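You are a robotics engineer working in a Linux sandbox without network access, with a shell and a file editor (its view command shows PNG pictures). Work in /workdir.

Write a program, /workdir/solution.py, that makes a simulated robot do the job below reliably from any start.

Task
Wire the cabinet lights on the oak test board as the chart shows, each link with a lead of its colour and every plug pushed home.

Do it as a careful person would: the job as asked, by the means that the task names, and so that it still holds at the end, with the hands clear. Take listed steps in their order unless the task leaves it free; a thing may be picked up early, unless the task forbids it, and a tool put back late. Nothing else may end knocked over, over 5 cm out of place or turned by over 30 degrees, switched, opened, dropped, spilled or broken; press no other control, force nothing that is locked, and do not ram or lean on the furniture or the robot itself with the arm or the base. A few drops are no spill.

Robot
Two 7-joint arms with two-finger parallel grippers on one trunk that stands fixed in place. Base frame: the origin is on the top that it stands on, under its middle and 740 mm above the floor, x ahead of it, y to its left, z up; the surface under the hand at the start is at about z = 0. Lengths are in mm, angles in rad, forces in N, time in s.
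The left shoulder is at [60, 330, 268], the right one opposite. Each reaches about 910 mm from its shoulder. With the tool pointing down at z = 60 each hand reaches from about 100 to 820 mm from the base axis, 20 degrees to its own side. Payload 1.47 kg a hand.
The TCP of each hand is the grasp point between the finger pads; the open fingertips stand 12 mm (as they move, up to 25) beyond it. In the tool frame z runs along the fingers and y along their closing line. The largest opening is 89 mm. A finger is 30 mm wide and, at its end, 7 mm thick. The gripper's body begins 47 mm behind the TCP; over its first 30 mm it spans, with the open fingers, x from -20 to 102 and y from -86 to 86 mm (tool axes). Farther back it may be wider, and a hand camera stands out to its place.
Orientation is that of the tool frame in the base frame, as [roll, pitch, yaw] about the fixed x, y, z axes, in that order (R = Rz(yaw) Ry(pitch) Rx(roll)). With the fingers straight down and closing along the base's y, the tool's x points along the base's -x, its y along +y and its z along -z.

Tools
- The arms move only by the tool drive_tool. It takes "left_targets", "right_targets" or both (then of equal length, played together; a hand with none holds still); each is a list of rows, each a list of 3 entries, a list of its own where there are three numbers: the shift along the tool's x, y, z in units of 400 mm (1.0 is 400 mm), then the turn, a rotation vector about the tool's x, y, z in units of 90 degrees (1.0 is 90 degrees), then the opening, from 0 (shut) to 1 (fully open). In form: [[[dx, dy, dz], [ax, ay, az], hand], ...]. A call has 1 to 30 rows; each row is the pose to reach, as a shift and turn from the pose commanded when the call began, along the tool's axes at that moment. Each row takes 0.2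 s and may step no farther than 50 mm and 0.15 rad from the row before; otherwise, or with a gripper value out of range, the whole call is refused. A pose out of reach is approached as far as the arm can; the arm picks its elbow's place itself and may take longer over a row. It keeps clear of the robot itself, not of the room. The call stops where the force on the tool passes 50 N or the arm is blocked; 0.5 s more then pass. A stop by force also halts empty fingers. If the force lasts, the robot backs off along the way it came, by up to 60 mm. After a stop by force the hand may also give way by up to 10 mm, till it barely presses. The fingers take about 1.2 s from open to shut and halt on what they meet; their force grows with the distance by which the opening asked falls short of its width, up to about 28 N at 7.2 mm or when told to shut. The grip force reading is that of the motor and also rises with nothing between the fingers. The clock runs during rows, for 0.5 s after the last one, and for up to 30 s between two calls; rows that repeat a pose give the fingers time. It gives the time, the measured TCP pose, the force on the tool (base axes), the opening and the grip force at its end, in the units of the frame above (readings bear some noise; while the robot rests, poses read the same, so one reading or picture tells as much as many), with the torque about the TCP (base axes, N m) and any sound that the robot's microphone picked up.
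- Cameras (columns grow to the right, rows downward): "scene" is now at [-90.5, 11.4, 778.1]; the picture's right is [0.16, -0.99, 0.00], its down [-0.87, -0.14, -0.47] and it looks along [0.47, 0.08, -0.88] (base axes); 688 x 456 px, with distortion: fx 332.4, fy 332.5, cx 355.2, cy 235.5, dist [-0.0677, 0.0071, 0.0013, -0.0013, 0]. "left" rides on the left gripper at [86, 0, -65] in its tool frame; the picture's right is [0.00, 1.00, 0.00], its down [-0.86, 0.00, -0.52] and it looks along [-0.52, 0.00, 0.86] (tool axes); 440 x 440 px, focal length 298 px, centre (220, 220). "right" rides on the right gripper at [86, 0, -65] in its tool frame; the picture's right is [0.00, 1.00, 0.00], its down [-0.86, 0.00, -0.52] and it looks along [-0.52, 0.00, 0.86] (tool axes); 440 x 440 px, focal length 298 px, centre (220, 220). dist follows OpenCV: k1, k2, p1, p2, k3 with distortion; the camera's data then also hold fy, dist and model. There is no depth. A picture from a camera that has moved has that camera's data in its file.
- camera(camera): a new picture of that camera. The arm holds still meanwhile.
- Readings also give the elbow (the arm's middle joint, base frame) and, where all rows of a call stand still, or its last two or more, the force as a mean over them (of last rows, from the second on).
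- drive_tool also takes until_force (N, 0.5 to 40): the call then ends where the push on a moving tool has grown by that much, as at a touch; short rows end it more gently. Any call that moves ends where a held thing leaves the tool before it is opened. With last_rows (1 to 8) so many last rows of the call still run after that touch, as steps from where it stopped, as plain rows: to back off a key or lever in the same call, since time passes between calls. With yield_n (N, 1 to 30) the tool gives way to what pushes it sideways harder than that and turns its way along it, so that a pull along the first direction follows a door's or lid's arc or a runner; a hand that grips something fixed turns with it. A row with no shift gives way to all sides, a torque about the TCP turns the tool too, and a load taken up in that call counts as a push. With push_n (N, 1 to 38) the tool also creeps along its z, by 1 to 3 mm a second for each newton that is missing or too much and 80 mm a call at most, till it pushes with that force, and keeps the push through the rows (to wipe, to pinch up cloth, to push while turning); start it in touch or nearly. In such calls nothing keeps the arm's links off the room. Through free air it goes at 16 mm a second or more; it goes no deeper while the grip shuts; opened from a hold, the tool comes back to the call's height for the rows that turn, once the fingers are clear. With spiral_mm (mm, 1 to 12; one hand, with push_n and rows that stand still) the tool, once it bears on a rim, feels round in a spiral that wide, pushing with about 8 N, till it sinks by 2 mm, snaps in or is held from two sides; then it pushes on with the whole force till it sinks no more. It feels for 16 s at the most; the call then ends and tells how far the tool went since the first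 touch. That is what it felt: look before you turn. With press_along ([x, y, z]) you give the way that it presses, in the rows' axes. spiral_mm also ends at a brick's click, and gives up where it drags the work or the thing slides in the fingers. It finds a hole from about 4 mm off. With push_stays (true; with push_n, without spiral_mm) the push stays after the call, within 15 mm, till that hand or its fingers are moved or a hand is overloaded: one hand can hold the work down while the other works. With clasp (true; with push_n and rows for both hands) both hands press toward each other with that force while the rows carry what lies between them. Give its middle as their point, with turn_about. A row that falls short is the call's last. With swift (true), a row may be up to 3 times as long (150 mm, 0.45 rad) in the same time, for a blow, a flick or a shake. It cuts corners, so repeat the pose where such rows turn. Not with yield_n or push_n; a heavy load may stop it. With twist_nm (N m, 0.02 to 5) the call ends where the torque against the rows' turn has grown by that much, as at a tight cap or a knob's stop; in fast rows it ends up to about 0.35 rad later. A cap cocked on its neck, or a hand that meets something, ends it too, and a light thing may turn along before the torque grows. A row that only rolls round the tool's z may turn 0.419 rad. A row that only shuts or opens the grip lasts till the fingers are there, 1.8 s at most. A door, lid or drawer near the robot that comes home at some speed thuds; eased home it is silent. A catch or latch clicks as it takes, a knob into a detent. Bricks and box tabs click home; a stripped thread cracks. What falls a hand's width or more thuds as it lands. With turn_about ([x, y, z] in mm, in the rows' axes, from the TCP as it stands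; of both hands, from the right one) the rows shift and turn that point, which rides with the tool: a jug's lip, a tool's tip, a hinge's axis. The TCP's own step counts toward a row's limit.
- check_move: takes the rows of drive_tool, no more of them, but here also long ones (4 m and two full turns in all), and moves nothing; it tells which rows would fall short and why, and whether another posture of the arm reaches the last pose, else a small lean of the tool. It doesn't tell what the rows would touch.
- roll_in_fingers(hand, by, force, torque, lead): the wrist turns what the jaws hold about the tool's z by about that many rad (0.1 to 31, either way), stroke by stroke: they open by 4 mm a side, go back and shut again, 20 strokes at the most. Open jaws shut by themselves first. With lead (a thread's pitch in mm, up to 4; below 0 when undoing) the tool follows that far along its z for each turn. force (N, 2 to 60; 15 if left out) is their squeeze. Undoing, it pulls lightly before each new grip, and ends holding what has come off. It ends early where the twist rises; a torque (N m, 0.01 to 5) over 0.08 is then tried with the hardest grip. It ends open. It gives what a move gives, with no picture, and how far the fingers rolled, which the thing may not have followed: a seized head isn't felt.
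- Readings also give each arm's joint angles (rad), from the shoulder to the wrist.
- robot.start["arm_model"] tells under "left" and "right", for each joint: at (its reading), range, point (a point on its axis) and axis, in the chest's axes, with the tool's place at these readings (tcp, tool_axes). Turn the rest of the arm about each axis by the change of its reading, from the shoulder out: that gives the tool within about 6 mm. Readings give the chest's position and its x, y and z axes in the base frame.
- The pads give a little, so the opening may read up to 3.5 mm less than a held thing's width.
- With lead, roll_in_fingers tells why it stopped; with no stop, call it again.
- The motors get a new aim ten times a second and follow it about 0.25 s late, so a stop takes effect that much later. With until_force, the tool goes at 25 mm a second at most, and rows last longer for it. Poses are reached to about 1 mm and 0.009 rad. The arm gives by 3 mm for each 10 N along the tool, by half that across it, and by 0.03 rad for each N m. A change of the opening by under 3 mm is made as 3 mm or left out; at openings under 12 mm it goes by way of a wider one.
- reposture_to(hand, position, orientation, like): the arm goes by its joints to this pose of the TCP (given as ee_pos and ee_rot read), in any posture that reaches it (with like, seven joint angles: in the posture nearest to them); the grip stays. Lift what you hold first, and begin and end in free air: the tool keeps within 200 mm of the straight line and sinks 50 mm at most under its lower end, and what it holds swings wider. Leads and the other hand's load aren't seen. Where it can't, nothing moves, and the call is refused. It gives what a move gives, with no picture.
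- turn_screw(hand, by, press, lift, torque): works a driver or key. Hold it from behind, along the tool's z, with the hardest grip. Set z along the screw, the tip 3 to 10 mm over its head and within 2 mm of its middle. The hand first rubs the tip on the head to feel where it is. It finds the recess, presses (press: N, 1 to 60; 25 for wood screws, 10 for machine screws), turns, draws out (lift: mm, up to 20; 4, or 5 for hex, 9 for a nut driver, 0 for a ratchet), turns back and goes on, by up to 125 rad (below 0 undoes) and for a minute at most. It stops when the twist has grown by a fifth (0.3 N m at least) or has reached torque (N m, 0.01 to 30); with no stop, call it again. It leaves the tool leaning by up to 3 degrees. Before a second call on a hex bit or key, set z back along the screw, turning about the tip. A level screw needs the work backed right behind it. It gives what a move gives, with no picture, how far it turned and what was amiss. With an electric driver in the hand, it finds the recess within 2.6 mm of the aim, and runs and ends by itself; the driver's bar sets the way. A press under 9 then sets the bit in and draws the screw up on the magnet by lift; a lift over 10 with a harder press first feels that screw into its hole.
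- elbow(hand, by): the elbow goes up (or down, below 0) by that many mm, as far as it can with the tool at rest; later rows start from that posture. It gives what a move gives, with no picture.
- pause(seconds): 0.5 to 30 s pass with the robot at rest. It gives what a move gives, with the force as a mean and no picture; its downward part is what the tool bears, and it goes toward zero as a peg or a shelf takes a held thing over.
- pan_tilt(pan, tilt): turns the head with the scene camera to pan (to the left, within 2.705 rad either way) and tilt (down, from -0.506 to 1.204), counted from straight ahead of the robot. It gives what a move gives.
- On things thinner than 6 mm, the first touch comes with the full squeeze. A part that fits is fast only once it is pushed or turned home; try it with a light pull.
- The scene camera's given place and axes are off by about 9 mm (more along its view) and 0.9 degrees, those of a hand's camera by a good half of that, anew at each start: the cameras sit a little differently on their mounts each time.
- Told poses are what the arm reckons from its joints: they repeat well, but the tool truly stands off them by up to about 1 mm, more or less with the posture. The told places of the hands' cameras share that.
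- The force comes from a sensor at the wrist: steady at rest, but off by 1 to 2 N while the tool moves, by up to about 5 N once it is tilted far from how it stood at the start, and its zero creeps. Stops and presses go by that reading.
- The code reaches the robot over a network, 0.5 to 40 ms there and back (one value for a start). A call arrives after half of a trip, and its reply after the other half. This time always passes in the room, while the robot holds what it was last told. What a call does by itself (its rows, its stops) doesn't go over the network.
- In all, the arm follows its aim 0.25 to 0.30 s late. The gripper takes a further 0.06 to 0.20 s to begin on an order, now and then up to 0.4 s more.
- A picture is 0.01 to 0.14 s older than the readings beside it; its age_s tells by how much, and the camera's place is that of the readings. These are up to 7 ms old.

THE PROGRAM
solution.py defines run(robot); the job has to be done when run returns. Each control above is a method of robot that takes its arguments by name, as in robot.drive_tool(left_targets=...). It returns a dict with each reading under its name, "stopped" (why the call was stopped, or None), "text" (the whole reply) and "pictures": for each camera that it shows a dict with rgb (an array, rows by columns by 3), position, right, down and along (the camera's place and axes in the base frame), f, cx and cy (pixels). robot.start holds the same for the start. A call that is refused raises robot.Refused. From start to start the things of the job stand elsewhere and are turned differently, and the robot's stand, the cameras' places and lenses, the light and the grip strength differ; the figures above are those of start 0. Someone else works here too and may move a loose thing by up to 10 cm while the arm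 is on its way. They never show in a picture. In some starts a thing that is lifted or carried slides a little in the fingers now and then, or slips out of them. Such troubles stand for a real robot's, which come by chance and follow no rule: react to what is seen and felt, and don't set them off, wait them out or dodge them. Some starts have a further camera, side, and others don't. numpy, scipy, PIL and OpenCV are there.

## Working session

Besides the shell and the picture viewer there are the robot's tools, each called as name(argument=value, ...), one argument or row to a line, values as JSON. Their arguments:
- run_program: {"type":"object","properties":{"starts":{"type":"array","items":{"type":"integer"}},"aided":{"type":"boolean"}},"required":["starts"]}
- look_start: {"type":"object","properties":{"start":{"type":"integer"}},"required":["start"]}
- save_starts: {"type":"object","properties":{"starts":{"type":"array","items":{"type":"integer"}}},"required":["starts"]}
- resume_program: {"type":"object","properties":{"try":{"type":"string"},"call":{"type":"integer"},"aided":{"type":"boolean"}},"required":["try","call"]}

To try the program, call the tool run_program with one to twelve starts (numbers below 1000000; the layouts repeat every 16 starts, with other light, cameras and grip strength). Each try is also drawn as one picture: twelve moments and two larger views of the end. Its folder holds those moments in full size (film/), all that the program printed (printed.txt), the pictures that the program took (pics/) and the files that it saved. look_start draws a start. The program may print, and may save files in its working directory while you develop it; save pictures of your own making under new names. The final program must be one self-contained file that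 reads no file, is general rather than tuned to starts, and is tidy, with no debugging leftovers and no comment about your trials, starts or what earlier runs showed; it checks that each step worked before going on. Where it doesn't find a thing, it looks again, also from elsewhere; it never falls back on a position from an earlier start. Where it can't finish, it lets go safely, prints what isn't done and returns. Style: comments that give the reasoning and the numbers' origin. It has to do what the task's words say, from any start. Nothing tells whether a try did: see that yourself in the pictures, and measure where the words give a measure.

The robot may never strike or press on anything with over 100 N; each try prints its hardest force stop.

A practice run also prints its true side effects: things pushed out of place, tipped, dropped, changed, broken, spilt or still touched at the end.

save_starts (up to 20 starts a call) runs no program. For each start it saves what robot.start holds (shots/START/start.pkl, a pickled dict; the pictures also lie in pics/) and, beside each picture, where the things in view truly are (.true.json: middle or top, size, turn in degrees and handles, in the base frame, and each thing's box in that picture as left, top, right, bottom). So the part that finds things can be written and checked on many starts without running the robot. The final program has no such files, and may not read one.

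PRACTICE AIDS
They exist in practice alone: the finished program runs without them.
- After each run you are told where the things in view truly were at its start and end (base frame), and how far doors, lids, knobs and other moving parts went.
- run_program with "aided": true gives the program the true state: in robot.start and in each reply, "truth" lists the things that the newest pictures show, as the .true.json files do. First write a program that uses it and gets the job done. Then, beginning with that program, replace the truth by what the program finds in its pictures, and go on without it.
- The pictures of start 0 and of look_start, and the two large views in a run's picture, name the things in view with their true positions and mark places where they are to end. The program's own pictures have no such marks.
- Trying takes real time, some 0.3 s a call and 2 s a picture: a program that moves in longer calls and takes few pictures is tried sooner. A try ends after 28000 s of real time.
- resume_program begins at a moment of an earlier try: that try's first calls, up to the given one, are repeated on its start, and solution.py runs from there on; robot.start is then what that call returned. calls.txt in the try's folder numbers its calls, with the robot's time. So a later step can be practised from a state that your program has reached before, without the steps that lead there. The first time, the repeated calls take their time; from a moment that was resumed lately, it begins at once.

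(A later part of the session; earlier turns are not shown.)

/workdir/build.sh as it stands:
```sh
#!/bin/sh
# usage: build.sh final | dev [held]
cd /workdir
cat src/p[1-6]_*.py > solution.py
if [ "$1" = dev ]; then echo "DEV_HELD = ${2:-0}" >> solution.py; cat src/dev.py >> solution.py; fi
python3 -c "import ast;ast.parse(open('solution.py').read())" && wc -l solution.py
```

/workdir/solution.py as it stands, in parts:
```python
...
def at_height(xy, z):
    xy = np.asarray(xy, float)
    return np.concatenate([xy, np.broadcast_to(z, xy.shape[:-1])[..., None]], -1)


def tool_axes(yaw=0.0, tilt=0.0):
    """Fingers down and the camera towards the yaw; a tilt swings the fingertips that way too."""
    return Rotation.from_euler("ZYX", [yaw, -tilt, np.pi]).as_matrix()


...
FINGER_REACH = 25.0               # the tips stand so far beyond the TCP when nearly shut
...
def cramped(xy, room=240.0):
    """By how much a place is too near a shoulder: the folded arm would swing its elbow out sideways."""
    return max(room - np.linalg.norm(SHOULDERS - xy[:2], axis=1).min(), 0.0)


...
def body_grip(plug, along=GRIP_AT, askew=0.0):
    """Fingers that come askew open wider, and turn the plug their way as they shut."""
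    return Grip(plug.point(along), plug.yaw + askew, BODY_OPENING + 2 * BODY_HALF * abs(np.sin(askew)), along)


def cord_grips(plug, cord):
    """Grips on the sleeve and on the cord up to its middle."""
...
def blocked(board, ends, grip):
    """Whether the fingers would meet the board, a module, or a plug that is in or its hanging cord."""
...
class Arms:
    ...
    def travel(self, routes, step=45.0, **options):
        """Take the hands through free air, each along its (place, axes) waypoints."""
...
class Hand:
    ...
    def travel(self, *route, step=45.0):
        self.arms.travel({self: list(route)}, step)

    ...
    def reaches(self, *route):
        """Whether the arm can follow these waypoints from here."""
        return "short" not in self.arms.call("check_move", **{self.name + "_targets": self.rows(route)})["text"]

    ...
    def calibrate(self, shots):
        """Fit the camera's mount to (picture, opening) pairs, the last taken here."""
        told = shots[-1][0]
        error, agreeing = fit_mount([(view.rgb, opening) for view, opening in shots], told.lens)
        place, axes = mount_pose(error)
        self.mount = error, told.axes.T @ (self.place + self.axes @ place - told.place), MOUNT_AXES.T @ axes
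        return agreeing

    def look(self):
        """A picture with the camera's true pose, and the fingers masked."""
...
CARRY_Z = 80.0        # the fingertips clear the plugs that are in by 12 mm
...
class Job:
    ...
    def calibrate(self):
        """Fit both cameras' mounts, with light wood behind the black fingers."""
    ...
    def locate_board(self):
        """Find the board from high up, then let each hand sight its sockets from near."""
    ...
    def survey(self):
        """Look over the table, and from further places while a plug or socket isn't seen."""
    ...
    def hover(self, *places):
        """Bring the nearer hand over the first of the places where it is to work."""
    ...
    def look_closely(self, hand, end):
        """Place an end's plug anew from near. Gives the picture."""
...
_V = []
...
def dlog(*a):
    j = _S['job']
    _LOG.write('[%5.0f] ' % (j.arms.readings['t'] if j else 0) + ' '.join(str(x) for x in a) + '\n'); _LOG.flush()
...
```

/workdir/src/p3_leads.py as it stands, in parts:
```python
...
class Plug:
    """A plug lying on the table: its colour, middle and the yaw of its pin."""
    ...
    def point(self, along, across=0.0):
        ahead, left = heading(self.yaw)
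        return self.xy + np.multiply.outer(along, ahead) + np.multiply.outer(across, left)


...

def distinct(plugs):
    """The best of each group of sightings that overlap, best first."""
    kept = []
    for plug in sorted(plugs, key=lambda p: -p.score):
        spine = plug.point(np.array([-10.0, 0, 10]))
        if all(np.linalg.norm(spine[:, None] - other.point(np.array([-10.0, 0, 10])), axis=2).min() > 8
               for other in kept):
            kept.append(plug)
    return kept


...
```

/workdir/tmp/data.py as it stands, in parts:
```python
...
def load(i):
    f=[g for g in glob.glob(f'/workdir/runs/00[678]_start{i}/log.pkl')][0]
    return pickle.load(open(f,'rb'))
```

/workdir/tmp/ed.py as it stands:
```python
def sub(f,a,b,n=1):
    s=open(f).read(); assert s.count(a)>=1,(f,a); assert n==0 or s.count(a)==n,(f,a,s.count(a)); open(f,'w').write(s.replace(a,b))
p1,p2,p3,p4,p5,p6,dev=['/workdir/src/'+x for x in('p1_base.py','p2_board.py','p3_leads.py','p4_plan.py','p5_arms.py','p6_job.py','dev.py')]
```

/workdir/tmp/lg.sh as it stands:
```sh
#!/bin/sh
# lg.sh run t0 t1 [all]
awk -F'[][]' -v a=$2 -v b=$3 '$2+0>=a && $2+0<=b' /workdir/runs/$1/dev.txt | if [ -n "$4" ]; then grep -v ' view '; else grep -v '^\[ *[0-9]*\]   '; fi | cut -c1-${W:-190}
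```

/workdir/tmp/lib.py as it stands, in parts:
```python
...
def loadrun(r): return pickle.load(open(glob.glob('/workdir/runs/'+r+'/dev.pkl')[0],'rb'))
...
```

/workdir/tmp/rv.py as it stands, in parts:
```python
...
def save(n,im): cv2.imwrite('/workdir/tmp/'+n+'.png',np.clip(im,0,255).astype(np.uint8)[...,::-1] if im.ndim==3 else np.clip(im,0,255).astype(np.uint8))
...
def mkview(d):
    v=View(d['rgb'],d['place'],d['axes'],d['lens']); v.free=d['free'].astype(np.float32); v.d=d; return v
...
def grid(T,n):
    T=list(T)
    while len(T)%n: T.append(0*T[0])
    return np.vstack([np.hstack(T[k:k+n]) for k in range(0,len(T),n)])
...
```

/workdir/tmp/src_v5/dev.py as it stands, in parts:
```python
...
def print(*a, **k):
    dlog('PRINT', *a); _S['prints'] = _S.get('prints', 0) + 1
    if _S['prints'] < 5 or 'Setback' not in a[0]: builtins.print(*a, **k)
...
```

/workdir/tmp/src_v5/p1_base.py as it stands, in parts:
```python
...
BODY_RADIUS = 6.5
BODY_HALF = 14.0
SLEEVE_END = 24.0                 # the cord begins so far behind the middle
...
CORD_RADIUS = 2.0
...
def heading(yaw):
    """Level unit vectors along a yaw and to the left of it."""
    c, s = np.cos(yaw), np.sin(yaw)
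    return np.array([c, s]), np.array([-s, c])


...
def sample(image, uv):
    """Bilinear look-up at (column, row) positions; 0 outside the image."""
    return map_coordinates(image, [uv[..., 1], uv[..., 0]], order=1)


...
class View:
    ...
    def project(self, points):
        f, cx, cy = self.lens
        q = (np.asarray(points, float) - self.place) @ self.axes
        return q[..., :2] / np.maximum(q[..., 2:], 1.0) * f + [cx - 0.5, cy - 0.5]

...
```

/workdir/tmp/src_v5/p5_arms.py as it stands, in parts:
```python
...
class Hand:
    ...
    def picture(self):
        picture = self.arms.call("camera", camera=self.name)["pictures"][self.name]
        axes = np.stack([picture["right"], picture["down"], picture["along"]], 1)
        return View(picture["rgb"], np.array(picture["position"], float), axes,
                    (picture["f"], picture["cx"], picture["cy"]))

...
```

View /workdir/tmp/a.png

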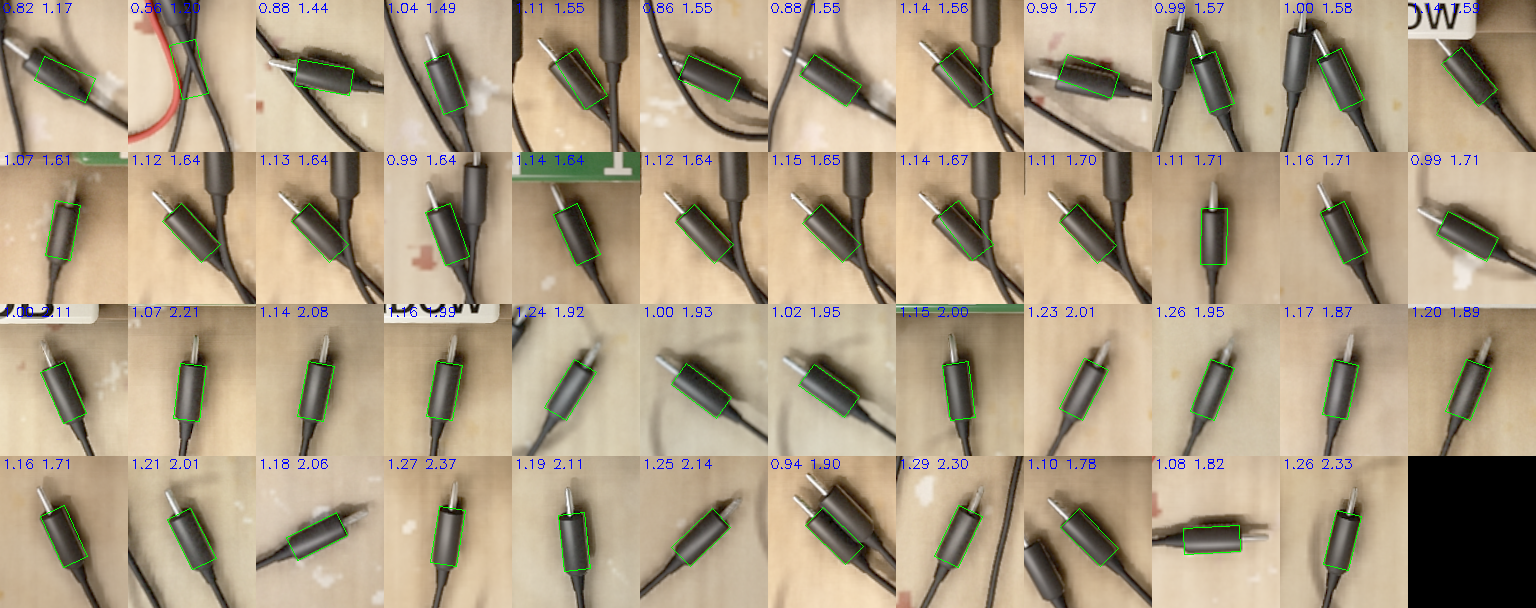

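```bash
cd /workdir && cat runs/024_*/dev.txt | grep PRINT | sed 's/.*PRINT //; s/Setback: [A-Z0-9 ]*: /Setback: /' | cut -c1-90 | sort | uniq -c | sort -rn; for r in runs/024_*; do echo $r $(grep -c 'PULL CLEAR' $r/dev.txt) $(grep -c 'Setback' $r/dev.txt) $(grep -c SURVEY $r/dev.txt); done; cat runs/024_*/dev.txt | grep ' DOWN ' | awk '{for(i=1;i<=NF;i++) if($i=="along") a=$(i+1); print (a>-15?"body":(a>-46?"near":"cord")), ($NF<2?"ok":($NF<5.7?"cord-h":"high"))}' | sort | uniq -c
```

```text
     25 Setback: the fingers came down on something.
     12 All links are plugged as the chart shows.
     10 Setback: the plug didn't snap in.
      6 Setback: something lies over the plug.
      5 Setback: the fingers haven't the lead alone.
      2 Setback: a hand didn't arrive (stopped in row 8 (right hand): the force on the tool change
      2 Setback: a hand didn't arrive (stopped in row 3 (right hand): the force on the tool change
      1 The plug has come out of SPLITTER 2.
      1 The plug has come out of SINK IN.
      1 Setback: there is no plug in HOB IN.
      1 Setback: the fingers met something before DIMMER IN.
      1 Setback: a hand didn't arrive (stopped in row 4 (right hand): the force on the tool passed
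      1 Setback: a hand didn't arrive (stopped in row 4 (right hand): the force on the tool change
      1 Setback: a hand didn't arrive (stopped in row 3 (right hand): the force on the tool passed
runs/024_start100 0 0 21
runs/024_start101 19 18 41
runs/024_start102 0 1 16
runs/024_start103 1 0 20
runs/024_start104 0 0 18
runs/024_start105 1 1 20
runs/024_start106 25 26 57
runs/024_start107 1 8 25
runs/024_start96 0 0 19
runs/024_start97 0 0 19
runs/024_start98 0 0 19
runs/024_start99 0 1 18
     11 body cord-h
      6 body high
    205 body ok
     16 cord cord-h
      1 cord high
     16 cord ok
      2 near cord-h
      8 near high
      4 near ok
```

```bash
cd /workdir && W=170 tmp/lg.sh 024_start106 250 2200 | grep -v 'SURVEY\|CLOSE\|UNREACH' | head -150
```

```text
[  255] CROSSINGS [477.0, -51.0, 6.0] [363.0, -120.0, 6.0] 117 118 []
[  255] UNWEAVE None
[  262] CROSSINGS [475.0, -280.0, 6.0] [404.0, -425.0, 6.0] 119 119 [(47, 33, True), (59, 44, True), (95, 92, True)]
[  262] UNWEAVE ('b6', ['b9'])
[  262] MOVE b7 -> PARK call 242
[  268] DOWN right [392.1, -162.3] 48.7 along -7.0 open 23 height 12.4
[  268] PRINT Setback: SPLITTER 3: something lies over the plug.
[  281] CROSSINGS [475.0, -281.0, 6.0] [404.0, -426.0, 6.0] 119 120 [(46, 32, False), (59, 45, True), (95, 93, True)]
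[  281] UNWEAVE ('b7', ['b9'])
[  281] MOVE b7 -> PARK call 264
[  283] PULL CLEAR
[  288] DOWN right [307.7, -252.6] 40.8 along -132.0 open 16 height 0.5
[  289] PULL [11.3, -79.2]
[  312] CROSSINGS [474.0, -278.0, 6.0] [413.0, -429.0, 6.0] 119 119 [(44, 23, False), (73, 38, True), (106, 98, True)]
[  312] UNWEAVE ('b7', ['b9'])
[  312] MOVE b11 -> PARK call 291
[  314] PULL CLEAR
[  321] DOWN right [395.7, -161.5] 111.6 along -104.0 open 16 height 0.4
[  322] PRINT Setback: SPLITTER 1: the fingers haven't the lead alone.
[  326] REPOSTURE right [0.2, -0.9, -0.1, 2.5, -0.1, 1.4, 0.2] None
[  344] CROSSINGS [474.0, -278.0, 6.0] [414.0, -430.0, 6.0] 119 119 [(44, 23, False), (73, 39, True), (107, 99, True)]
[  344] UNWEAVE ('b7', ['b9'])
[  344] MOVE r4 -> DIMMER IN call 319
[  351] DOWN left [429.1, 68.7] 9.0 along -7.0 open 23 height 0.6
[  352] TOOK over 19.0 opening 12.9
[  366] PLUGGED DIMMER IN left
[  371] MOVE r3 -> DIMMER OUT call 336
[  382] DOWN left [433.1, -5.9] 25.4 along -7.0 open 23 height 0.3
[  384] TOOK over 18.8 opening 12.9
[  398] PLUGGED DIMMER OUT left
[  414] CROSSINGS [474.0, -278.0, 6.0] [356.0, -118.0, 6.0] 119 126 [(111, 62, True)]
[  414] UNWEAVE ('b7', ['b11'])
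[  414] MOVE b9 -> PARK call 365
[  420] DOWN right [421.4, -227.5] 22.7 along -7.0 open 23 height 0.3
[  422] TOOK over 18.9 opening 12.9
[  433] LAID [433.1, -291.0]
[  457] CROSSINGS [475.0, -279.0, 6.0] [413.0, -428.0, 6.0] 119 119 [(8, 117, False), (43, 23, False), (74, 41, True), (100, 88, False)]
[  457] UNWEAVE ('b9', ['b6'])
[  457] MOVE b8 -> PARK call 399
[  464] DOWN right [394.0, -417.8] -36.0 along -7.0 open 23 height 0.1
[  466] TOOK over 18.7 opening 12.6
[  475] LAID [390.4, -437.4]
[  487] MOVE b8 -> SINK IN call 421
[  501] DOWN right [387.6, -432.4] -35.2 along -7.0 open 23 height 0.3
[  502] TOOK over 18.8 opening 12.9
[  524] PRESSED SINK IN right u -48.2 opening 6.3 
[  543] LAID [413.6, -484.4]
[  543] PRINT Setback: SINK IN: the plug didn't snap in.
[  548] MOVE y0 -> SENSOR OUT call 452
[  559] DOWN left [438.7, 246.7] -37.4 along -7.0 open 23 height 0.4
[  560] TOOK over 18.9 opening 12.9
[  577] PLUGGED SENSOR OUT left
[  582] MOVE b6 -> WINDOW IN call 469
[  593] DOWN right [446.0, -304.9] 42.7 along -13.0 open 23 height 0.5
[  594] TOOK over 19.0 opening 11.8
[  612] PLUGGED WINDOW IN right
[  616] MOVE b8 -> SINK IN call 486
[  628] DOWN right [427.8, -480.9] -36.9 along -7.0 open 23 height 0.3
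[  629] TOOK over 18.8 opening 11.8
[  652] PRESSED SINK IN right u -45.5 opening 5.5 SNAP
[  655] PLUGGED SINK IN right
[  660] MOVE b9 -> PARK call 508
[  671] DOWN right [433.3, -276.9] 34.6 along -7.0 open 23 height 0.4
[  672] TOOK over 18.9 opening 12.9
[  678] PRINT Setback: SPLITTER 2: a hand didn't arrive (stopped in row 8 (right hand): the force on the tool changed by as much as was asked; the commanded pose now lies
[  686] MOVE b7 -> SPLITTER 3 call 524
[  698] DOWN right [360.1, -258.0] 67.3 along -7.0 open 23 height 0.3
[  700] TOOK over 18.9 opening 12.9
[  717] PLUGGED SPLITTER 3 right
[  721] MOVE y1 -> PARK call 541
[  731] DOWN left [401.7, 198.4] -38.1 along -7.0 open 23 height 0.3
[  733] TOOK over 18.8 opening 12.9
[  743] LAID [441.3, 295.2]
[  747] MOVE r5 -> DRIVER OUT call 557
[  758] DOWN left [420.8, 131.2] 5.2 along -7.0 open 23 height 0.5
[  759] TOOK over 19.0 opening 11.8
[  775] PLUGGED DRIVER OUT left
[  779] MOVE y1 -> DIMMER SENSOR call 574
[  789] DOWN left [435.1, 294.4] 0.9 along -7.0 open 23 height 0.5
[  790] TOOK over 19.0 opening 12.9
[  811] PLUGGED DIMMER SENSOR left
[  815] MOVE r2 -> PARK call 591
[  825] DOWN right [457.9, -61.9] 16.4 along -7.0 open 23 height 0.5
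[  827] TOOK over 19.1 opening 11.8
[  835] LAID [439.0, -25.8]
[  836] REPOSTURE right [0.2, -0.9, -0.1, 2.5, -0.1, 1.4, 0.2] None
[  841] MOVE b10 -> HOB IN call 609
[  848] PULL CLEAR
[  852] DOWN right [269.6, -127.4] -18.6 along -76.0 open 16 height 0.5
[  854] PULL [-61.6, 20.7]
[  862] MOVE r2 -> SPLITTER IN call 621
[  872] DOWN right [436.3, -24.8] -0.9 along -7.0 open 23 height 0.4
[  873] TOOK over 18.8 opening 12.6
[  893] PLUGGED SPLITTER IN right
[  895] MOVE b10 -> HOB IN call 635
[  900] PULL CLEAR
[  904] DOWN right [213.0, -132.7] 11.9 along -76.0 open 16 height 2.6
[  904] PRINT Setback: HOB IN: the fingers came down on something.
[  908] MOVE b9 -> SPLITTER 2 call 645
[  913] PULL CLEAR
[  918] DOWN right [413.0, -362.4] 9.0 along -32.0 open 16 height 0.4
[  919] PULL [-33.0, 11.7]
[  928] LAID [394.6, -350.8]
[  930] MOVE b9 -> SPLITTER 2 call 659
[  939] DOWN right [384.6, -338.0] 27.7 along -7.0 open 23 height 0.3
[  940] TOOK over 18.9 opening 11.8
[  964] PRESSED SPLITTER 2 right u -47.3 opening 6.3 
[  982] LAID [415.4, -237.0]
[  982] PRINT Setback: SPLITTER 2: the plug didn't snap in.
[  984] MOVE b9 -> SPLITTER 2 call 687
[  994] DOWN right [407.5, -230.5] 50.3 along -7.0 open 23 height 0.6
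[  996] TOOK over 19.1 opening 12.9
[ 1017] PRESSED SPLITTER 2 right u -48.1 opening 6.3 
[ 1037] LAID [370.4, -236.3]
[ 1037] PRINT Setback: SPLITTER 2: the plug didn't snap in.
[ 1039] MOVE b9 -> SPLITTER 2 call 715
[ 1048] DOWN right [360.4, -230.9] 52.8 along -7.0 open 23 height 12.3
[ 1048] PRINT Setback: SPLITTER 2: something lies over the plug.
[ 1052] MOVE b10 -> HOB IN call 725
[ 1057] PULL CLEAR
[ 1062] DOWN right [204.9, -131.5] 13.0 along -84.0 open 16 height 0.6
[ 1063] PULL [-57.3, 55.9]
[ 1070] REPOSTURE right [0.2, -0.9, -0.1, 2.5, -0.1, 1.4, 0.2] None
[ 1074] MOVE b10 -> HOB IN call 739
[ 1083] DOWN right [227.8, -67.3] 5.5 along -7.0 open 23 height 0.4
[ 1084] TOOK over 18.9 opening 12.9
[ 1111] PRESSED HOB IN right u -48.2 opening 6.3 
[ 1130] LAID [416.7, -64.6]
[ 1130] PRINT Setback: HOB IN: the plug didn't snap in.
[ 1132] MOVE b11 -> SPLITTER 1 call 767
[ 1141] DOWN right [299.2, -131.7] -79.6 along -7.0 open 23 height 11.2
[ 1141] PRINT Setback: SPLITTER 1: something lies over the plug.
[ 1144] REPOSTURE right [0.2, -0.9, -0.1, 2.5, -0.1, 1.4, 0.2] None
[ 1148] MOVE b10 -> HOB IN call 779
[ 1157] DOWN right [411.6, -63.5] -14.1 along -7.0 open 23 height 0.3
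[ 1158] TOOK over 18.8 opening 12.9
[ 1179] PRESSED HOB IN right u -46.1 opening 5.5 SNAP
[ 1183] PLUGGED HOB IN right
[ 1185] MOVE b11 -> SPLITTER 1 call 798
[ 1189] PULL CLEAR
[ 1194] DOWN right [307.9, -119.3] -75.9 along -18.0 open 23 height 8.1
[ 1194] PRINT Setback: SPLITTER 1: the fingers came down on something.
[ 1198] REPOSTURE right [0.2, -0.9, -0.1, 2.5, -0.1, 1.4, 0.2] None
[ 1202] MOVE b11 -> SPLITTER 1 call 810
[ 1206] PULL CLEAR
[ 1211] DOWN right [306.2, -106.0] -78.3 along -32.0 open 16 height 8.9
[ 1211] PRINT Setback: SPLITTER 1: the fingers came down on something.
[ 1214] REPOSTURE right [0.2, -0.9, -0.1, 2.5, -0.1, 1.4, 0.2] None
[ 1218] MOVE b9 -> SPLITTER 2 call 822
[ 1222] PULL CLEAR
```

```bash
cd /workdir && ./build.sh dev && cat >> solution.py <<'E'

_LOW=[]
def _work(j):
    j.calibrate(); j.locate_board(); j.survey()
    for end in j.ends[2::1]:
        try:
            hand=j.hover(end.plug.xy); v=j.look_closely(hand,end)
            cg=cord_grips(end.plug,end.cord)
            for grip in (body_grip(end.plug), cg[(j.ends.index(end)*7)%len(cg)]):
                if blocked(j.board,j.ends,grip) or cramped(grip.xy) or not hand.reaches((at_height(grip.xy,46.),tool_axes(grip.hand_yaw))): continue
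                hand.asked=grip.opening; ax=tool_axes(grip.hand_yaw)
                hand.travel((at_height(grip.xy, CARRY_Z + 10), ax), (at_height(grip.xy, FINGER_REACH + 21), ax), step=30.0)
                hand.look()
                _LOW.append(dict(v=_V[-1],col=end.colour,xy=end.plug.xy.copy(),yaw=end.plug.yaw,cord=end.cord,grip=(grip.xy,grip.yaw,grip.opening,grip.along),board=(j.board.origin,j.board.yaw)))
                hand.travel((at_height(grip.xy, CARRY_Z + 10), ax))
        except Setback as s: dlog(s)
    pickle.dump(_LOW,open('low.pkl','wb'))
Job.work=_work
E
```

```text
1769 solution.py
```

run_program(
  starts=[106,101,27,31,34],
  aided=true,
)

```text
start 106: the program ran to its end; ended at 84 s after 113 calls; force stops 0; side effects: none; picture: runs/025_start106/film.png
truly, at the start (base frame, mm): yellow lead middle [332.0, 289.0, 3.0]; yellow plug middle [445.0, 240.0, 7.0], turned -128.0 degrees; yellow plug middle [408.0, 192.0, 7.0], turned -128.0 degrees; red lead middle [315.0, 81.0, 3.0]; red plug middle [427.0, 128.0, 7.0], turned -82.0 degrees; red plug middle [436.0, 69.0, 7.0], turned -82.0 degrees; red lead middle [345.0, -81.0, 3.0]; red plug middle [439.0, -4.0, 7.0], turned -65.0 degrees; red plug middle [465.0, -58.0, 7.0], turned -65.0 degrees; black lead middle [309.0, -180.0, 3.0]; black plug middle [417.0, -121.0, 7.0], turned -75.0 degrees; black plug middle [432.0, -179.0, 7.0], turned -75.0 degrees; black lead middle [334.0, -311.0, 4.0]; black plug middle [428.0, -232.0, 6.0], turned -64.0 degrees; black plug middle [455.0, -285.0, 6.0], turned -61.0 degrees; black lead middle [311.0, -331.0, 6.0]
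truly, at the end (base frame, mm): yellow lead middle [332.0, 289.0, 3.0]; yellow plug middle [408.0, 192.0, 7.0], turned -128.0 degrees; red lead middle [315.0, 81.0, 3.0]; red plug middle [427.0, 128.0, 7.0], turned -82.0 degrees; red plug middle [436.0, 69.0, 7.0], turned -82.0 degrees; red lead middle [345.0, -81.0, 3.0]; red plug middle [439.0, -4.0, 7.0], turned -65.0 degrees; red plug middle [465.0, -58.0, 7.0], turned -65.0 degrees; black lead middle [309.0, -180.0, 3.0]; black plug middle [417.0, -121.0, 7.0], turned -75.0 degrees; black plug middle [432.0, -179.0, 7.0], turned -75.0 degrees; black lead middle [334.0, -311.0, 4.0]; black plug middle [428.0, -232.0, 6.0], turned -64.0 degrees; black plug middle [455.0, -285.0, 6.0], turned -61.0 degrees; black lead middle [311.0, -331.0, 6.0]; black plug middle [439.0, -366.0, 7.0], turned -115.0 degrees
plugged 0 surveys 1 t 84 real 172

start 101: the program ran to its end; ended at 87 s after 117 calls; force stops 0; side effects: none; picture: runs/025_start101/film.png
truly, at the start (base frame, mm): yellow lead middle [343.0, 307.0, 3.0]; yellow plug middle [440.0, 384.0, 7.0], turned -64.0 degrees; yellow plug middle [464.0, 329.0, 7.0], turned -66.0 degrees; red lead middle [261.0, 263.0, 4.0]; red plug middle [373.0, 215.0, 7.0], turned -121.0 degrees; red plug middle [341.0, 175.0, 7.0], turned -125.0 degrees; red lead middle [336.0, 74.0, 3.0]; red plug middle [441.0, 135.0, 7.0], turned -74.0 degrees; red plug middle [458.0, 78.0, 7.0], turned -74.0 degrees; black lead middle [266.0, -68.0, 3.0]; black plug middle [374.0, -8.0, 7.0], turned -75.0 degrees; black plug middle [389.0, -66.0, 7.0], turned -75.0 degrees; black lead middle [289.0, -160.0, 4.0]; black plug middle [411.0, -130.0, 7.0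], turned -89.0 degrees; black plug middle [407.0, -190.0, 6.0], turned -90.0 degrees; black lead middle [250.0, -233.0, 4.0]
truly, at the end (base frame, mm): yellow lead middle [343.0, 307.0, 3.0]; yellow plug middle [464.0, 329.0, 7.0], turned -66.0 degrees; red lead middle [261.0, 263.0, 4.0]; red plug middle [373.0, 215.0, 7.0], turned -121.0 degrees; red plug middle [341.0, 175.0, 7.0], turned -125.0 degrees; red lead middle [336.0, 74.0, 3.0]; red plug middle [441.0, 135.0, 7.0], turned -74.0 degrees; red plug middle [458.0, 78.0, 7.0], turned -74.0 degrees; black lead middle [266.0, -68.0, 3.0]; black plug middle [374.0, -8.0, 7.0], turned -75.0 degrees; black plug middle [389.0, -66.0, 7.0], turned -75.0 degrees; black lead middle [289.0, -160.0, 4.0]; black lead middle [250.0, -233.0, 4.0]; wiring chart middle [695.0, 64.0, 133.0], turned -86.0 degrees
plugged 0 surveys 1 t 87 real 175

start 27: the program ran to its end; ended at 82 s after 109 calls; force stops 0; side effects: none; picture: runs/025_start27/film.png
truly, at the start (base frame, mm): yellow lead middle [274.0, 333.0, 3.0]; yellow plug middle [396.0, 315.0, 7.0], turned -113.0 degrees; yellow plug middle [373.0, 259.0, 7.0], turned -113.0 degrees; red lead middle [293.0, 209.0, 3.0]; red plug middle [413.0, 188.0, 7.0], turned -114.0 degrees; red plug middle [388.0, 133.0, 7.0], turned -114.0 degrees; red lead middle [275.0, -18.0, 3.0]; red plug middle [388.0, 27.0, 7.0], turned -83.0 degrees; red plug middle [395.0, -33.0, 7.0], turned -83.0 degrees; black lead middle [279.0, -106.0, 4.0]; black plug middle [402.0, -119.0, 7.0], turned -116.0 degrees; black plug middle [376.0, -173.0, 7.0], turned -116.0 degrees; black lead middle [173.0, -167.0, 3.0]; black plug middle [290.0, -128.0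, 7.0], turned -86.0 degrees; black plug middle [294.0, -188.0, 7.0], turned -86.0 degrees; black lead middle [283.0, -391.0, 3.0]
truly, at the end (base frame, mm): yellow lead middle [274.0, 333.0, 3.0]; yellow plug middle [396.0, 315.0, 7.0], turned -113.0 degrees; yellow plug middle [373.0, 259.0, 7.0], turned -113.0 degrees; red lead middle [293.0, 209.0, 3.0]; red plug middle [413.0, 188.0, 7.0], turned -114.0 degrees; red plug middle [388.0, 133.0, 7.0], turned -114.0 degrees; red lead middle [275.0, -18.0, 3.0]; red plug middle [388.0, 27.0, 7.0], turned -83.0 degrees; red plug middle [395.0, -33.0, 7.0], turned -83.0 degrees; black lead middle [279.0, -106.0, 4.0]; black plug middle [402.0, -119.0, 7.0], turned -116.0 degrees; black plug middle [376.0, -173.0, 7.0], turned -116.0 degrees; black lead middle [173.0, -167.0, 3.0]; black plug middle [290.0, -128.0, 7.0], turned -86.0 degrees; black plug middle [294.0, -188.0, 7.0], turned -86.0 degrees; black lead middle [283.0, -391.0, 3.0]
plugged 0 surveys 1 t 82 real 168

start 31: the program ran to its end; ended at 95 s after 121 calls; force stops 0; side effects: none; picture: runs/025_start31/film.png
truly, at the start (base frame, mm): yellow lead middle [278.0, 374.0, 3.0]; yellow plug middle [400.0, 356.0, 7.0], turned -112.0 degrees; yellow plug middle [377.0, 300.0, 7.0], turned -112.0 degrees; red lead middle [216.0, 172.0, 4.0]; red plug middle [327.0, 221.0, 7.0], turned -79.0 degrees; red plug middle [338.0, 164.0, 7.0], turned -83.0 degrees; red lead middle [322.0, 146.0, 3.0]; red plug middle [442.0, 160.0, 7.0], turned -98.0 degrees; red plug middle [434.0, 101.0, 7.0], turned -98.0 degrees; black lead middle [305.0, -90.0, 4.0]; black plug middle [399.0, -1.0, 6.0], turned -55.0 degrees; black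 plug middle [417.0, -60.0, 6.0], turned -59.0 degrees; black lead middle [278.0, -96.0, 5.0]; black plug middle [404.0, -106.0, 7.0], turned -107.0 degrees; black plug middle [377.0, -165.0, 6.0], turned -117.0 degrees; black lead middle [328.0, -370.0, 3.0]
truly, at the end (base frame, mm): yellow lead middle [278.0, 374.0, 3.0]; yellow plug middle [377.0, 300.0, 7.0], turned -112.0 degrees; red lead middle [216.0, 172.0, 4.0]; red plug middle [327.0, 221.0, 7.0], turned -79.0 degrees; red plug middle [338.0, 164.0, 7.0], turned -83.0 degrees; red lead middle [322.0, 146.0, 3.0]; red plug middle [442.0, 160.0, 7.0], turned -98.0 degrees; red plug middle [434.0, 101.0, 7.0], turned -98.0 degrees; black lead middle [305.0, -90.0, 4.0]; black plug middle [399.0, -1.0, 6.0], turned -55.0 degrees; black plug middle [417.0, -60.0, 6.0], turned -59.0 degrees; black lead middle [278.0, -96.0, 5.0]; black lead middle [328.0, -370.0, 3.0]; wiring chart middle [686.0, 105.0, 133.0], turned -87.0 degrees
plugged 0 surveys 1 t 95 real 166

start 34: the program ran to its end; ended at 94 s after 121 calls; force stops 0; side effects: none; picture: runs/025_start34/film.png
truly, at the start (base frame, mm): yellow lead middle [339.0, 175.0, 3.0]; yellow plug middle [440.0, 247.0, 7.0], turned -68.0 degrees; yellow plug middle [462.0, 191.0, 7.0], turned -68.0 degrees; red lead middle [273.0, 91.0, 4.0]; red plug middle [396.0, 115.0, 7.0], turned -91.0 degrees; red plug middle [386.0, 59.0, 7.0], turned -91.0 degrees; red lead middle [286.0, 18.0, 4.0]; red plug middle [406.0, 2.0, 7.0], turned -109.0 degrees; red plug middle [384.0, -54.0, 6.0], turned -113.0 degrees; black lead middle [331.0, -158.0, 3.0]; black plug middle [446.0, -112.0, 7.0], turned -82.0 degrees; black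 plug middle [453.0, -171.0, 7.0], turned -81.0 degrees; black lead middle [250.0, -231.0, 3.0]; black plug middle [370.0, -242.0, 7.0], turned -107.0 degrees; black plug middle [359.0, -292.0, 7.0], turned -107.0 degrees; black lead middle [276.0, -334.0, 3.0]
truly, at the end (base frame, mm): yellow lead middle [339.0, 175.0, 3.0]; yellow plug middle [440.0, 247.0, 7.0], turned -68.0 degrees; yellow plug middle [462.0, 191.0, 7.0], turned -68.0 degrees; red lead middle [273.0, 91.0, 4.0]; red plug middle [396.0, 115.0, 7.0], turned -91.0 degrees; red plug middle [386.0, 59.0, 7.0], turned -91.0 degrees; red lead middle [286.0, 18.0, 4.0]; red plug middle [406.0, 2.0, 7.0], turned -109.0 degrees; red plug middle [384.0, -54.0, 6.0], turned -113.0 degrees; black lead middle [331.0, -158.0, 3.0]; black plug middle [446.0, -112.0, 7.0], turned -82.0 degrees; black plug middle [453.0, -171.0, 7.0], turned -81.0 degrees; black lead middle [250.0, -231.0, 3.0]; black plug middle [370.0, -242.0, 7.0], turned -107.0 degrees; black plug middle [359.0, -292.0, 7.0], turned -107.0 degrees; black lead middle [276.0, -334.0, 3.0]
plugged 0 surveys 1 t 94 real 188
```

```bash
cd /workdir && cat > tmp/s9.py <<'E'
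exec(open('/workdir/tmp/rv.py').read().split("if __name__")[0])
L=[dict(c,run=r[-8:]) for r in sorted(glob.glob('/workdir/runs/025*')) for c in pickle.load(open(r+'/low.pkl','rb'))]
if __name__=='__main__':
  T=[]
  for c in L[::7][:12]:
    V=mkview(c['v']); im=V.rgb.copy(); p=Plug(c['col'],c['xy'],c['yaw'])
    q=V.project(at_height(p.point(np.array([-14.,14,14,-14]),np.array([6.5,6.5,-6.5,-6.5])),6.5)); cv2.polylines(im,[q.round().astype(np.int32)],True,(0,255,0))
    cv2.polylines(im,[V.project(at_height(c['cord'],2.)).round().astype(np.int32)],False,(0,255,255))
    im[cv2.morphologyEx(V.free,cv2.MORPH_GRADIENT,np.ones((2,2)))>0]=(255,0,255)
    T.append(cv2.resize(im,None,fx=.85,fy=.85))
  print(len(L)); save('a',grid(T,4))
E
python3 tmp/s9.py
```

```text
84
```

View /workdir/tmp/a.png

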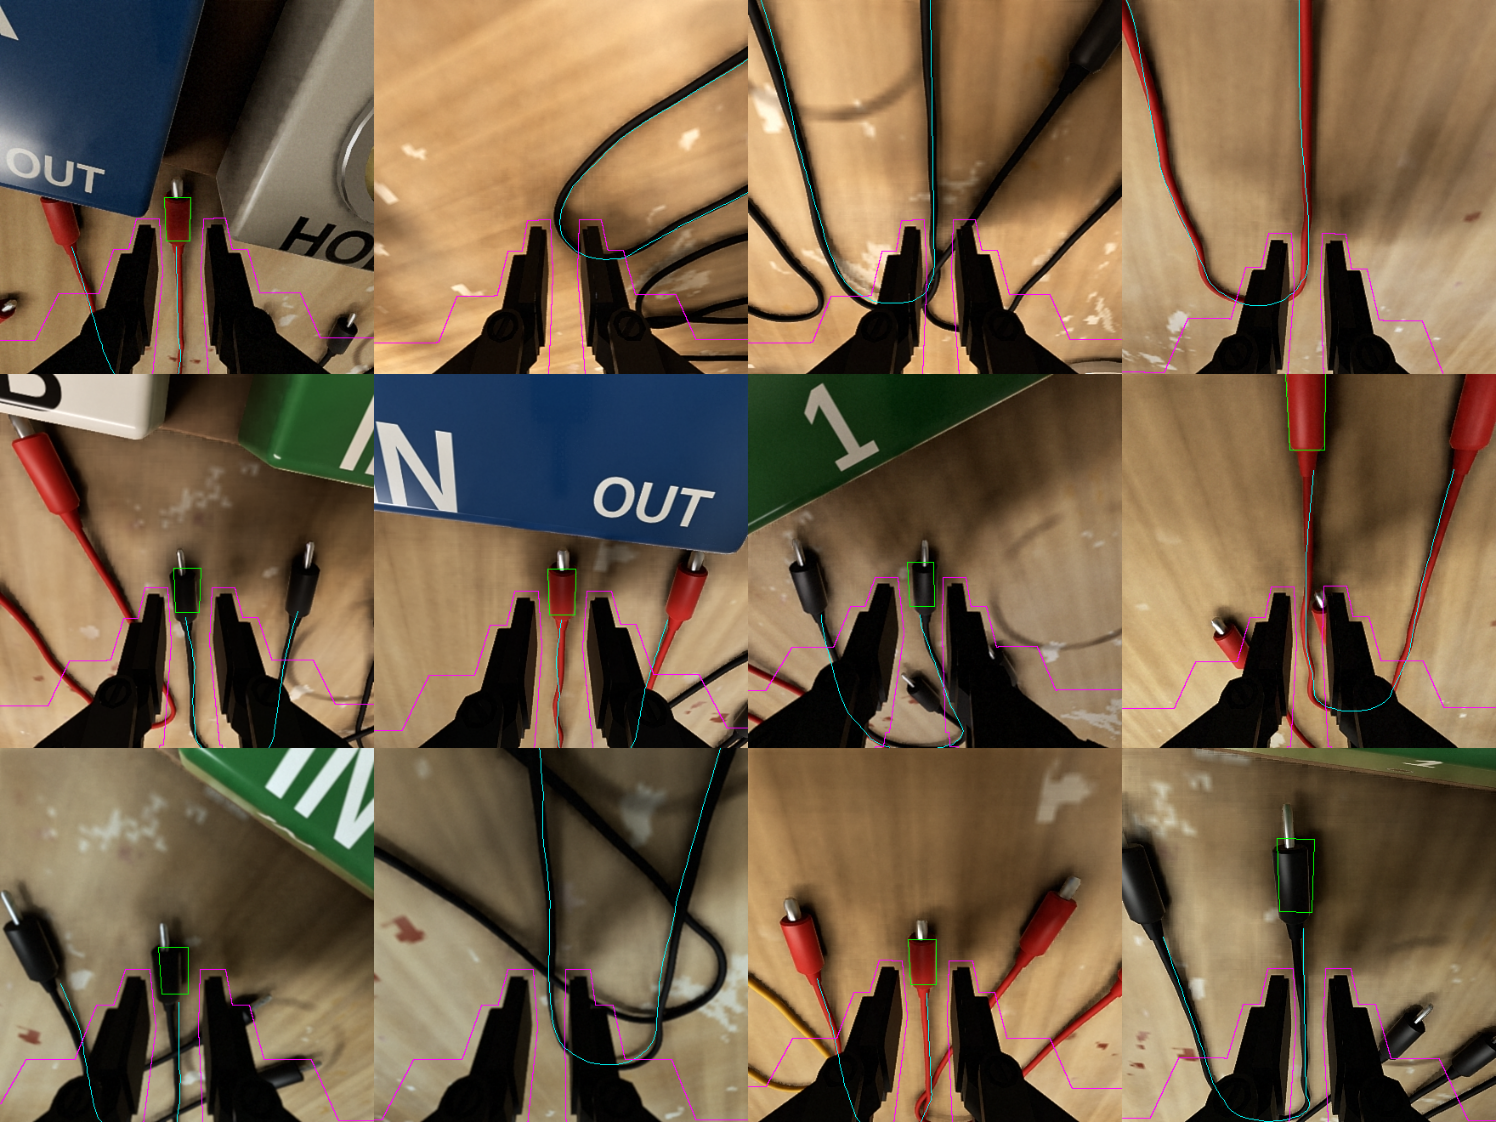

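```bash
cd /workdir && cat > tmp/e.py <<'E'
exec(open('/workdir/tmp/ed.py').read())
sub(p3,'''def distinct(plugs):''','''def outline_shift(view, plug, cord, near, shifts):
    """Of some shifts, the one that lays a lead's outline on its edges in a close picture.

    Only the stretch within 22 mm of a place counts. Edges in hue are used,
    because a lead's shadow is as dark as black plastic but as warm as wood.
    Gives no shift where no edges are seen, as behind a module.
    """
    r, g, b = np.moveaxis(cv2.GaussianBlur(view.rgb, (0, 0), 0.7), 2, 0) + 8
    shade = np.log({"yellow": b / g, "red": g / r, "black": np.maximum(r - b, 0) + 0.15 * r + 5}[plug.colour])
    along = np.arange(BODY_HALF - 2, -SLEEVE_END, -2)
    spine = np.vstack([plug.point(along), gaussian_filter1d(cord, 1.0, axis=0, mode="nearest")[2:]])
    radius, height = np.full((2, len(spine)), CORD_RADIUS)
    radius[:len(along)] = np.where(along > -BODY_HALF, BODY_RADIUS, 3.0)
    height[:len(along)] = BODY_RADIUS
    left = np.gradient(spine, axis=0)[:, ::-1] * [1, -1]
    left /= np.maximum(np.linalg.norm(left, axis=1, keepdims=True), 0.1)
    # Both sides, then the body's front and its back, where slanting views add a millimetre.
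    ends = np.repeat([BODY_HALF + 1, -BODY_HALF - 1], 6)
    edge = np.vstack([at_height(spine + side * radius[:, None] * left, height) for side in (1, -1)]
                     + [at_height(plug.point(ends, np.tile([-5.5, -4.7, -4, 4, 4.7, 5.5], 2)), BODY_RADIUS)])
    outward = at_height(np.vstack([left, -left, np.outer(np.sign(ends), heading(plug.yaw)[0])]), 0.0)
    chosen = np.linalg.norm(edge[:, :2] - near, axis=1) < 22.0
    inside, outside = (view.project(edge[chosen] + way * outward[chosen] + at_height(shifts, 0.0)[:, None])
                       for way in (-0.9, 0.9))
    contrast = (np.clip(sample(shade, outside) - sample(shade, inside), -1, 1)
                * (sample(view.free, inside) > 0.99) * (sample(view.free, outside) > 0.99)).mean(1)
    best = np.argmax(contrast - 0.001 * (shifts ** 2).sum(1))
    outline_shift.c=contrast[best]
    return shifts[best] * (contrast[best] > 0.2)


def distinct(plugs):''')
E
python3 tmp/e.py
cat > tmp/s10.py <<'E'
exec(open('/workdir/tmp/s9.py').read().split("if __name__=='__main__':\n  T")[0])
np.set_printoptions(suppress=True)
T=[];DD={}
G=np.array(list(itertools.product(np.arange(-7,7.1,.5),repeat=2)))
for c in L:
    D=DD.setdefault(c['run'],None) or loadrun('025*'+c['run'].split('start')[1]); DD[c['run']]=D
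    V=mkview(c['v']); p=Plug(c['col'],c['xy'],c['yaw']); gxy,gyaw,op,al=c['grip']; ah,lf=heading(gyaw)
    hv=mkview([v for v in D['views'] if v['call']<c['v']['call'] and v['tcp'][2]>100][-1])
    sh=outline_shift(hv,p,c['cord'],p.xy,G); c1=outline_shift.c
    p.xy=p.xy+sh
    if al>-24: gxy=gxy+sh
    s=outline_shift(V,p,c['cord'],gxy,np.outer(np.arange(-9,9.1,.5),lf))
    t=[t for t in c['v']['truth'] if 'plug' in t['name'] and np.linalg.norm(np.array(t['centre'][:2])-p.xy)<14]
    e=(p.xy+(1.0 if c['col']=='red' else 3.0)*ah-t[0]['centre'][:2]) if t and al>-24 else None
    print(c['run'][-3:],c['v']['hand'][0],c['col'][0],int(al),'hover',sh,'%.2f'%c1,'low %.1f %.2f'%(s@lf,outline_shift.c), '' if e is None else 'err along %.1f lat before %.1f after %.1f'%(e@ah,e@lf,(e+s)@lf))
    if al<-24 or outline_shift.c<0.4:
        im=np.sqrt(V.rgb*255)
        cv2.polylines(im,[V.project(at_height(c['cord']+s,2.)).round().astype(np.int32)],False,(0,255,255))
        cv2.circle(im,tuple(V.project(at_height(gxy+s,2.)).round().astype(int).tolist()),3,(0,255,0))
        im=im[170:350,150:290].copy(); cv2.putText(im,'%.1f %.2f'%(s@lf,outline_shift.c),(2,12),0,0.5,(0,0,255)); T.append(im)
save('a',grid(T,11))
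E
python3 tmp/s10.py
```

```text
101 l r -7 hover [0. 0.] 0.73 low 0.0 0.67 err along -0.1 lat before -1.9 after -1.9
101 l r -88 hover [0. 0.] 0.73 low -2.0 0.99 
101 l r -7 hover [0.5 0. ] 0.70 low 0.0 0.60 err along 0.5 lat before -1.2 after -1.2
101 l r -116 hover [0.5 0. ] 0.70 low 1.5 0.84 
101 l r -7 hover [0. 0.] 0.74 low -0.5 0.62 err along 1.8 lat before -1.2 after -1.7
101 l r -7 hover [0. 0.] 0.76 low -0.5 0.58 err along 1.8 lat before -0.9 after -1.4
101 r b -7 hover [-3.5  0.5] 0.69 low 0.5 0.63 err along 0.2 lat before -2.7 after -2.2
101 r b -200 hover [-3.5  0.5] 0.69 low 0.0 0.52 
101 r b -7 hover [-3.5  0.5] 0.65 low 0.5 0.58 err along 0.4 lat before -3.0 after -2.5
101 r b -52 hover [-3.5  0.5] 0.65 low 1.0 0.99 
101 r b -7 hover [-3.   1.5] 0.74 low -0.5 0.58 
101 r b -7 hover [-4.  2.] 0.75 low 0.0 0.63 
101 r b -104 hover [-4.  2.] 0.75 low 0.0 0.95 
101 r b -7 hover [-3.5  1. ] 0.65 low -0.5 0.57 err along 0.3 lat before -2.5 after -3.0
101 r b -132 hover [-3.5  1. ] 0.65 low 0.0 0.94 
101 r b -7 hover [-4.  0.] 0.71 low 0.0 0.62 err along 0.9 lat before -3.3 after -3.3
101 r b -160 hover [-4.  0.] 0.71 low 0.0 0.74 
106 r r -88 hover [2. 1.] 0.69 low 2.0 0.97 
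106 r r -7 hover [-0.5 -0.5] 0.68 low 1.0 0.65 err along 3.9 lat before -1.1 after -0.1
106 r r -116 hover [-0.5 -0.5] 0.68 low 0.0 0.79 
106 l r -7 hover [0.5 0. ] 0.74 low 0.0 0.62 err along 1.5 lat before 0.5 after 0.5
106 l r -144 hover [0.5 0. ] 0.74 low 1.5 0.63 
106 l r -7 hover [0.5 0. ] 0.71 low 0.0 0.61 err along 1.5 lat before 0.7 after 0.7
106 l r -172 hover [0.5 0. ] 0.71 low 1.5 0.56 
106 r b -7 hover [-3.5  0. ] 0.61 low 0.5 0.59 err along 4.0 lat before -1.7 after -1.2
106 r b -52 hover [-3.5  0. ] 0.61 low 1.5 0.84 
106 r b -7 hover [-3.5  0. ] 0.68 low 0.0 0.59 err along 4.6 lat before -1.2 after -1.2
106 r b -80 hover [-3.5  0. ] 0.68 low 0.0 0.95 
106 r b -7 hover [-3.  0.] 0.65 low 0.5 0.60 err along 4.9 lat before -1.4 after -0.9
106 r b -108 hover [-3.  0.] 0.65 low 0.5 0.98 
106 r b -7 hover [-4.5  2. ] 0.78 low -1.5 0.67 
106 r b -136 hover [-4.5  2. ] 0.78 low -3.5 0.73 
106 r b -7 hover [-5.   2.5] 0.74 low -2.0 0.57 
t27 r r -7 hover [0. 0.] 0.73 low 0.0 0.68 err along 4.6 lat before -0.6 after -0.6
t27 r r -88 hover [0. 0.] 0.73 low -3.5 0.87 
t27 l r -7 hover [0.5 0. ] 0.75 low 0.0 0.62 err along 1.6 lat before -0.3 after -0.3
t27 l r -116 hover [0.5 0. ] 0.75 low 1.5 0.79 
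t27 l r -7 hover [0. 0.] 0.79 low -0.5 0.61 err along 2.1 lat before 1.3 after 0.8
t27 l r -144 hover [0. 0.] 0.79 low 0.0 0.91 
t27 r b -7 hover [-5.   1.5] 0.63 low -1.5 0.54 
t27 r b -7 hover [-5.   2.5] 0.67 low -1.5 0.56 
t27 r b -52 hover [-5.   2.5] 0.67 low -1.5 0.83 
t27 r b -7 hover [-2.  1.] 0.77 low -2.0 0.70 err along 4.4 lat before 1.2 after -0.8
t27 r b -76 hover [-2.  1.] 0.77 low -1.0 0.68 
t27 r b -7 hover [-3.   1.5] 0.75 low -1.0 0.68 err along 3.7 lat before 1.4 after 0.4
t27 r b -104 hover [-3.   1.5] 0.75 low -4.0 0.62 
t27 r b -7 hover [-2.  0.] 0.73 low 0.0 0.66 err along 3.9 lat before -0.6 after -0.6
t27 r b -7 hover [-3.   0.5] 0.64 low -0.5 0.56 err along 5.0 lat before -1.1 after -1.6
t31 l r -7 hover [-0.5  0. ] 0.77 low 0.0 0.67 err along 1.5 lat before 0.1 after 0.1
t31 l r -88 hover [-0.5  0. ] 0.77 low -1.0 0.58 
t31 l r -7 hover [0. 0.] 0.77 low 0.0 0.74 err along 1.9 lat before -0.5 after -0.5
t31 l r -116 hover [0. 0.] 0.77 low 0.5 0.79 
t31 l r -7 hover [0.5 0. ] 0.67 low 0.5 0.65 err along 1.7 lat before -1.6 after -1.1
t31 l r -7 hover [0.5 0. ] 0.74 low 0.5 0.72 err along 1.7 lat before -1.0 after -0.5
t31 r b -7 hover [-3.5 -1. ] 0.57 low 1.0 0.59 err along 2.3 lat before -4.9 after -3.9
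t31 r b -200 hover [-3.5 -1. ] 0.57 low 3.0 0.60 
t31 r b -7 hover [-2.5 -0.5] 0.57 low 1.0 0.58 err along 2.8 lat before -4.3 after -3.3
t31 r b -52 hover [-2.5 -0.5] 0.57 low 4.0 0.50 
t31 r b -7 hover [-2.5 -0.5] 0.55 low 1.0 0.50 
t31 r b -80 hover [-2.5 -0.5] 0.55 low 0.5 0.79 
t31 r b -7 hover [-2.5 -0.5] 0.59 low 0.5 0.53 
t31 r b -108 hover [-2.5 -0.5] 0.59 low 3.0 0.99 
t31 r b -7 hover [-5.   1.5] 0.69 low -0.5 0.65 err along 4.1 lat before -0.5 after -1.0
t31 r b -132 hover [-5.   1.5] 0.69 low -1.0 0.78 
t31 r b -7 hover [-4.5  2.5] 0.68 low -1.5 0.69 err along 4.8 lat before -0.1 after -1.6
t31 r b -160 hover [-4.5  2.5] 0.68 low 1.0 0.73 
t34 l r -7 hover [0. 0.] 0.77 low -0.5 0.72 err along 1.5 lat before -0.2 after -0.7
t34 l r -88 hover [0. 0.] 0.77 low 1.0 0.62 
t34 r r -7 hover [0. 0.] 0.80 low -1.0 0.71 err along 3.9 lat before -0.9 after -1.9
t34 r r -116 hover [0. 0.] 0.80 low -1.5 0.84 
t34 l r -7 hover [0.5 0. ] 0.73 low 0.0 0.69 err along 1.8 lat before -1.2 after -1.2
t34 l r -144 hover [0.5 0. ] 0.73 low 1.5 0.55 
t34 l r -7 hover [ 0.  -0.5] 0.71 low 0.5 0.71 err along 1.8 lat before -1.5 after -1.0
t34 l r -172 hover [ 0.  -0.5] 0.71 low 1.0 0.56 
t34 r b -7 hover [-4.   0.5] 0.65 low -1.0 0.56 err along 3.4 lat before -2.5 after -3.5
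t34 r b -200 hover [-4.   0.5] 0.65 low 1.5 0.96 
t34 r b -7 hover [-3.   0.5] 0.64 low -0.5 0.42 err along 2.9 lat before -3.9 after -4.4
t34 r b -52 hover [-3.   0.5] 0.64 low 2.0 0.86 
t34 r b -7 hover [-3.5  2. ] 0.85 low -1.0 0.62 
t34 r b -80 hover [-3.5  2. ] 0.85 low -2.0 0.82 
t34 r b -7 hover [-4.5  2. ] 0.86 low -1.0 0.67 
t34 r b -108 hover [-4.5  2. ] 0.86 low -1.0 0.91 
t34 r b -7 hover [-4.5  1.5] 0.83 low -0.5 0.67 err along 3.7 lat before -1.4 after -1.9
t34 r b -7 hover [-4.   1.5] 0.88 low -1.0 0.69 err along 4.0 lat before -0.6 after -1.6
```

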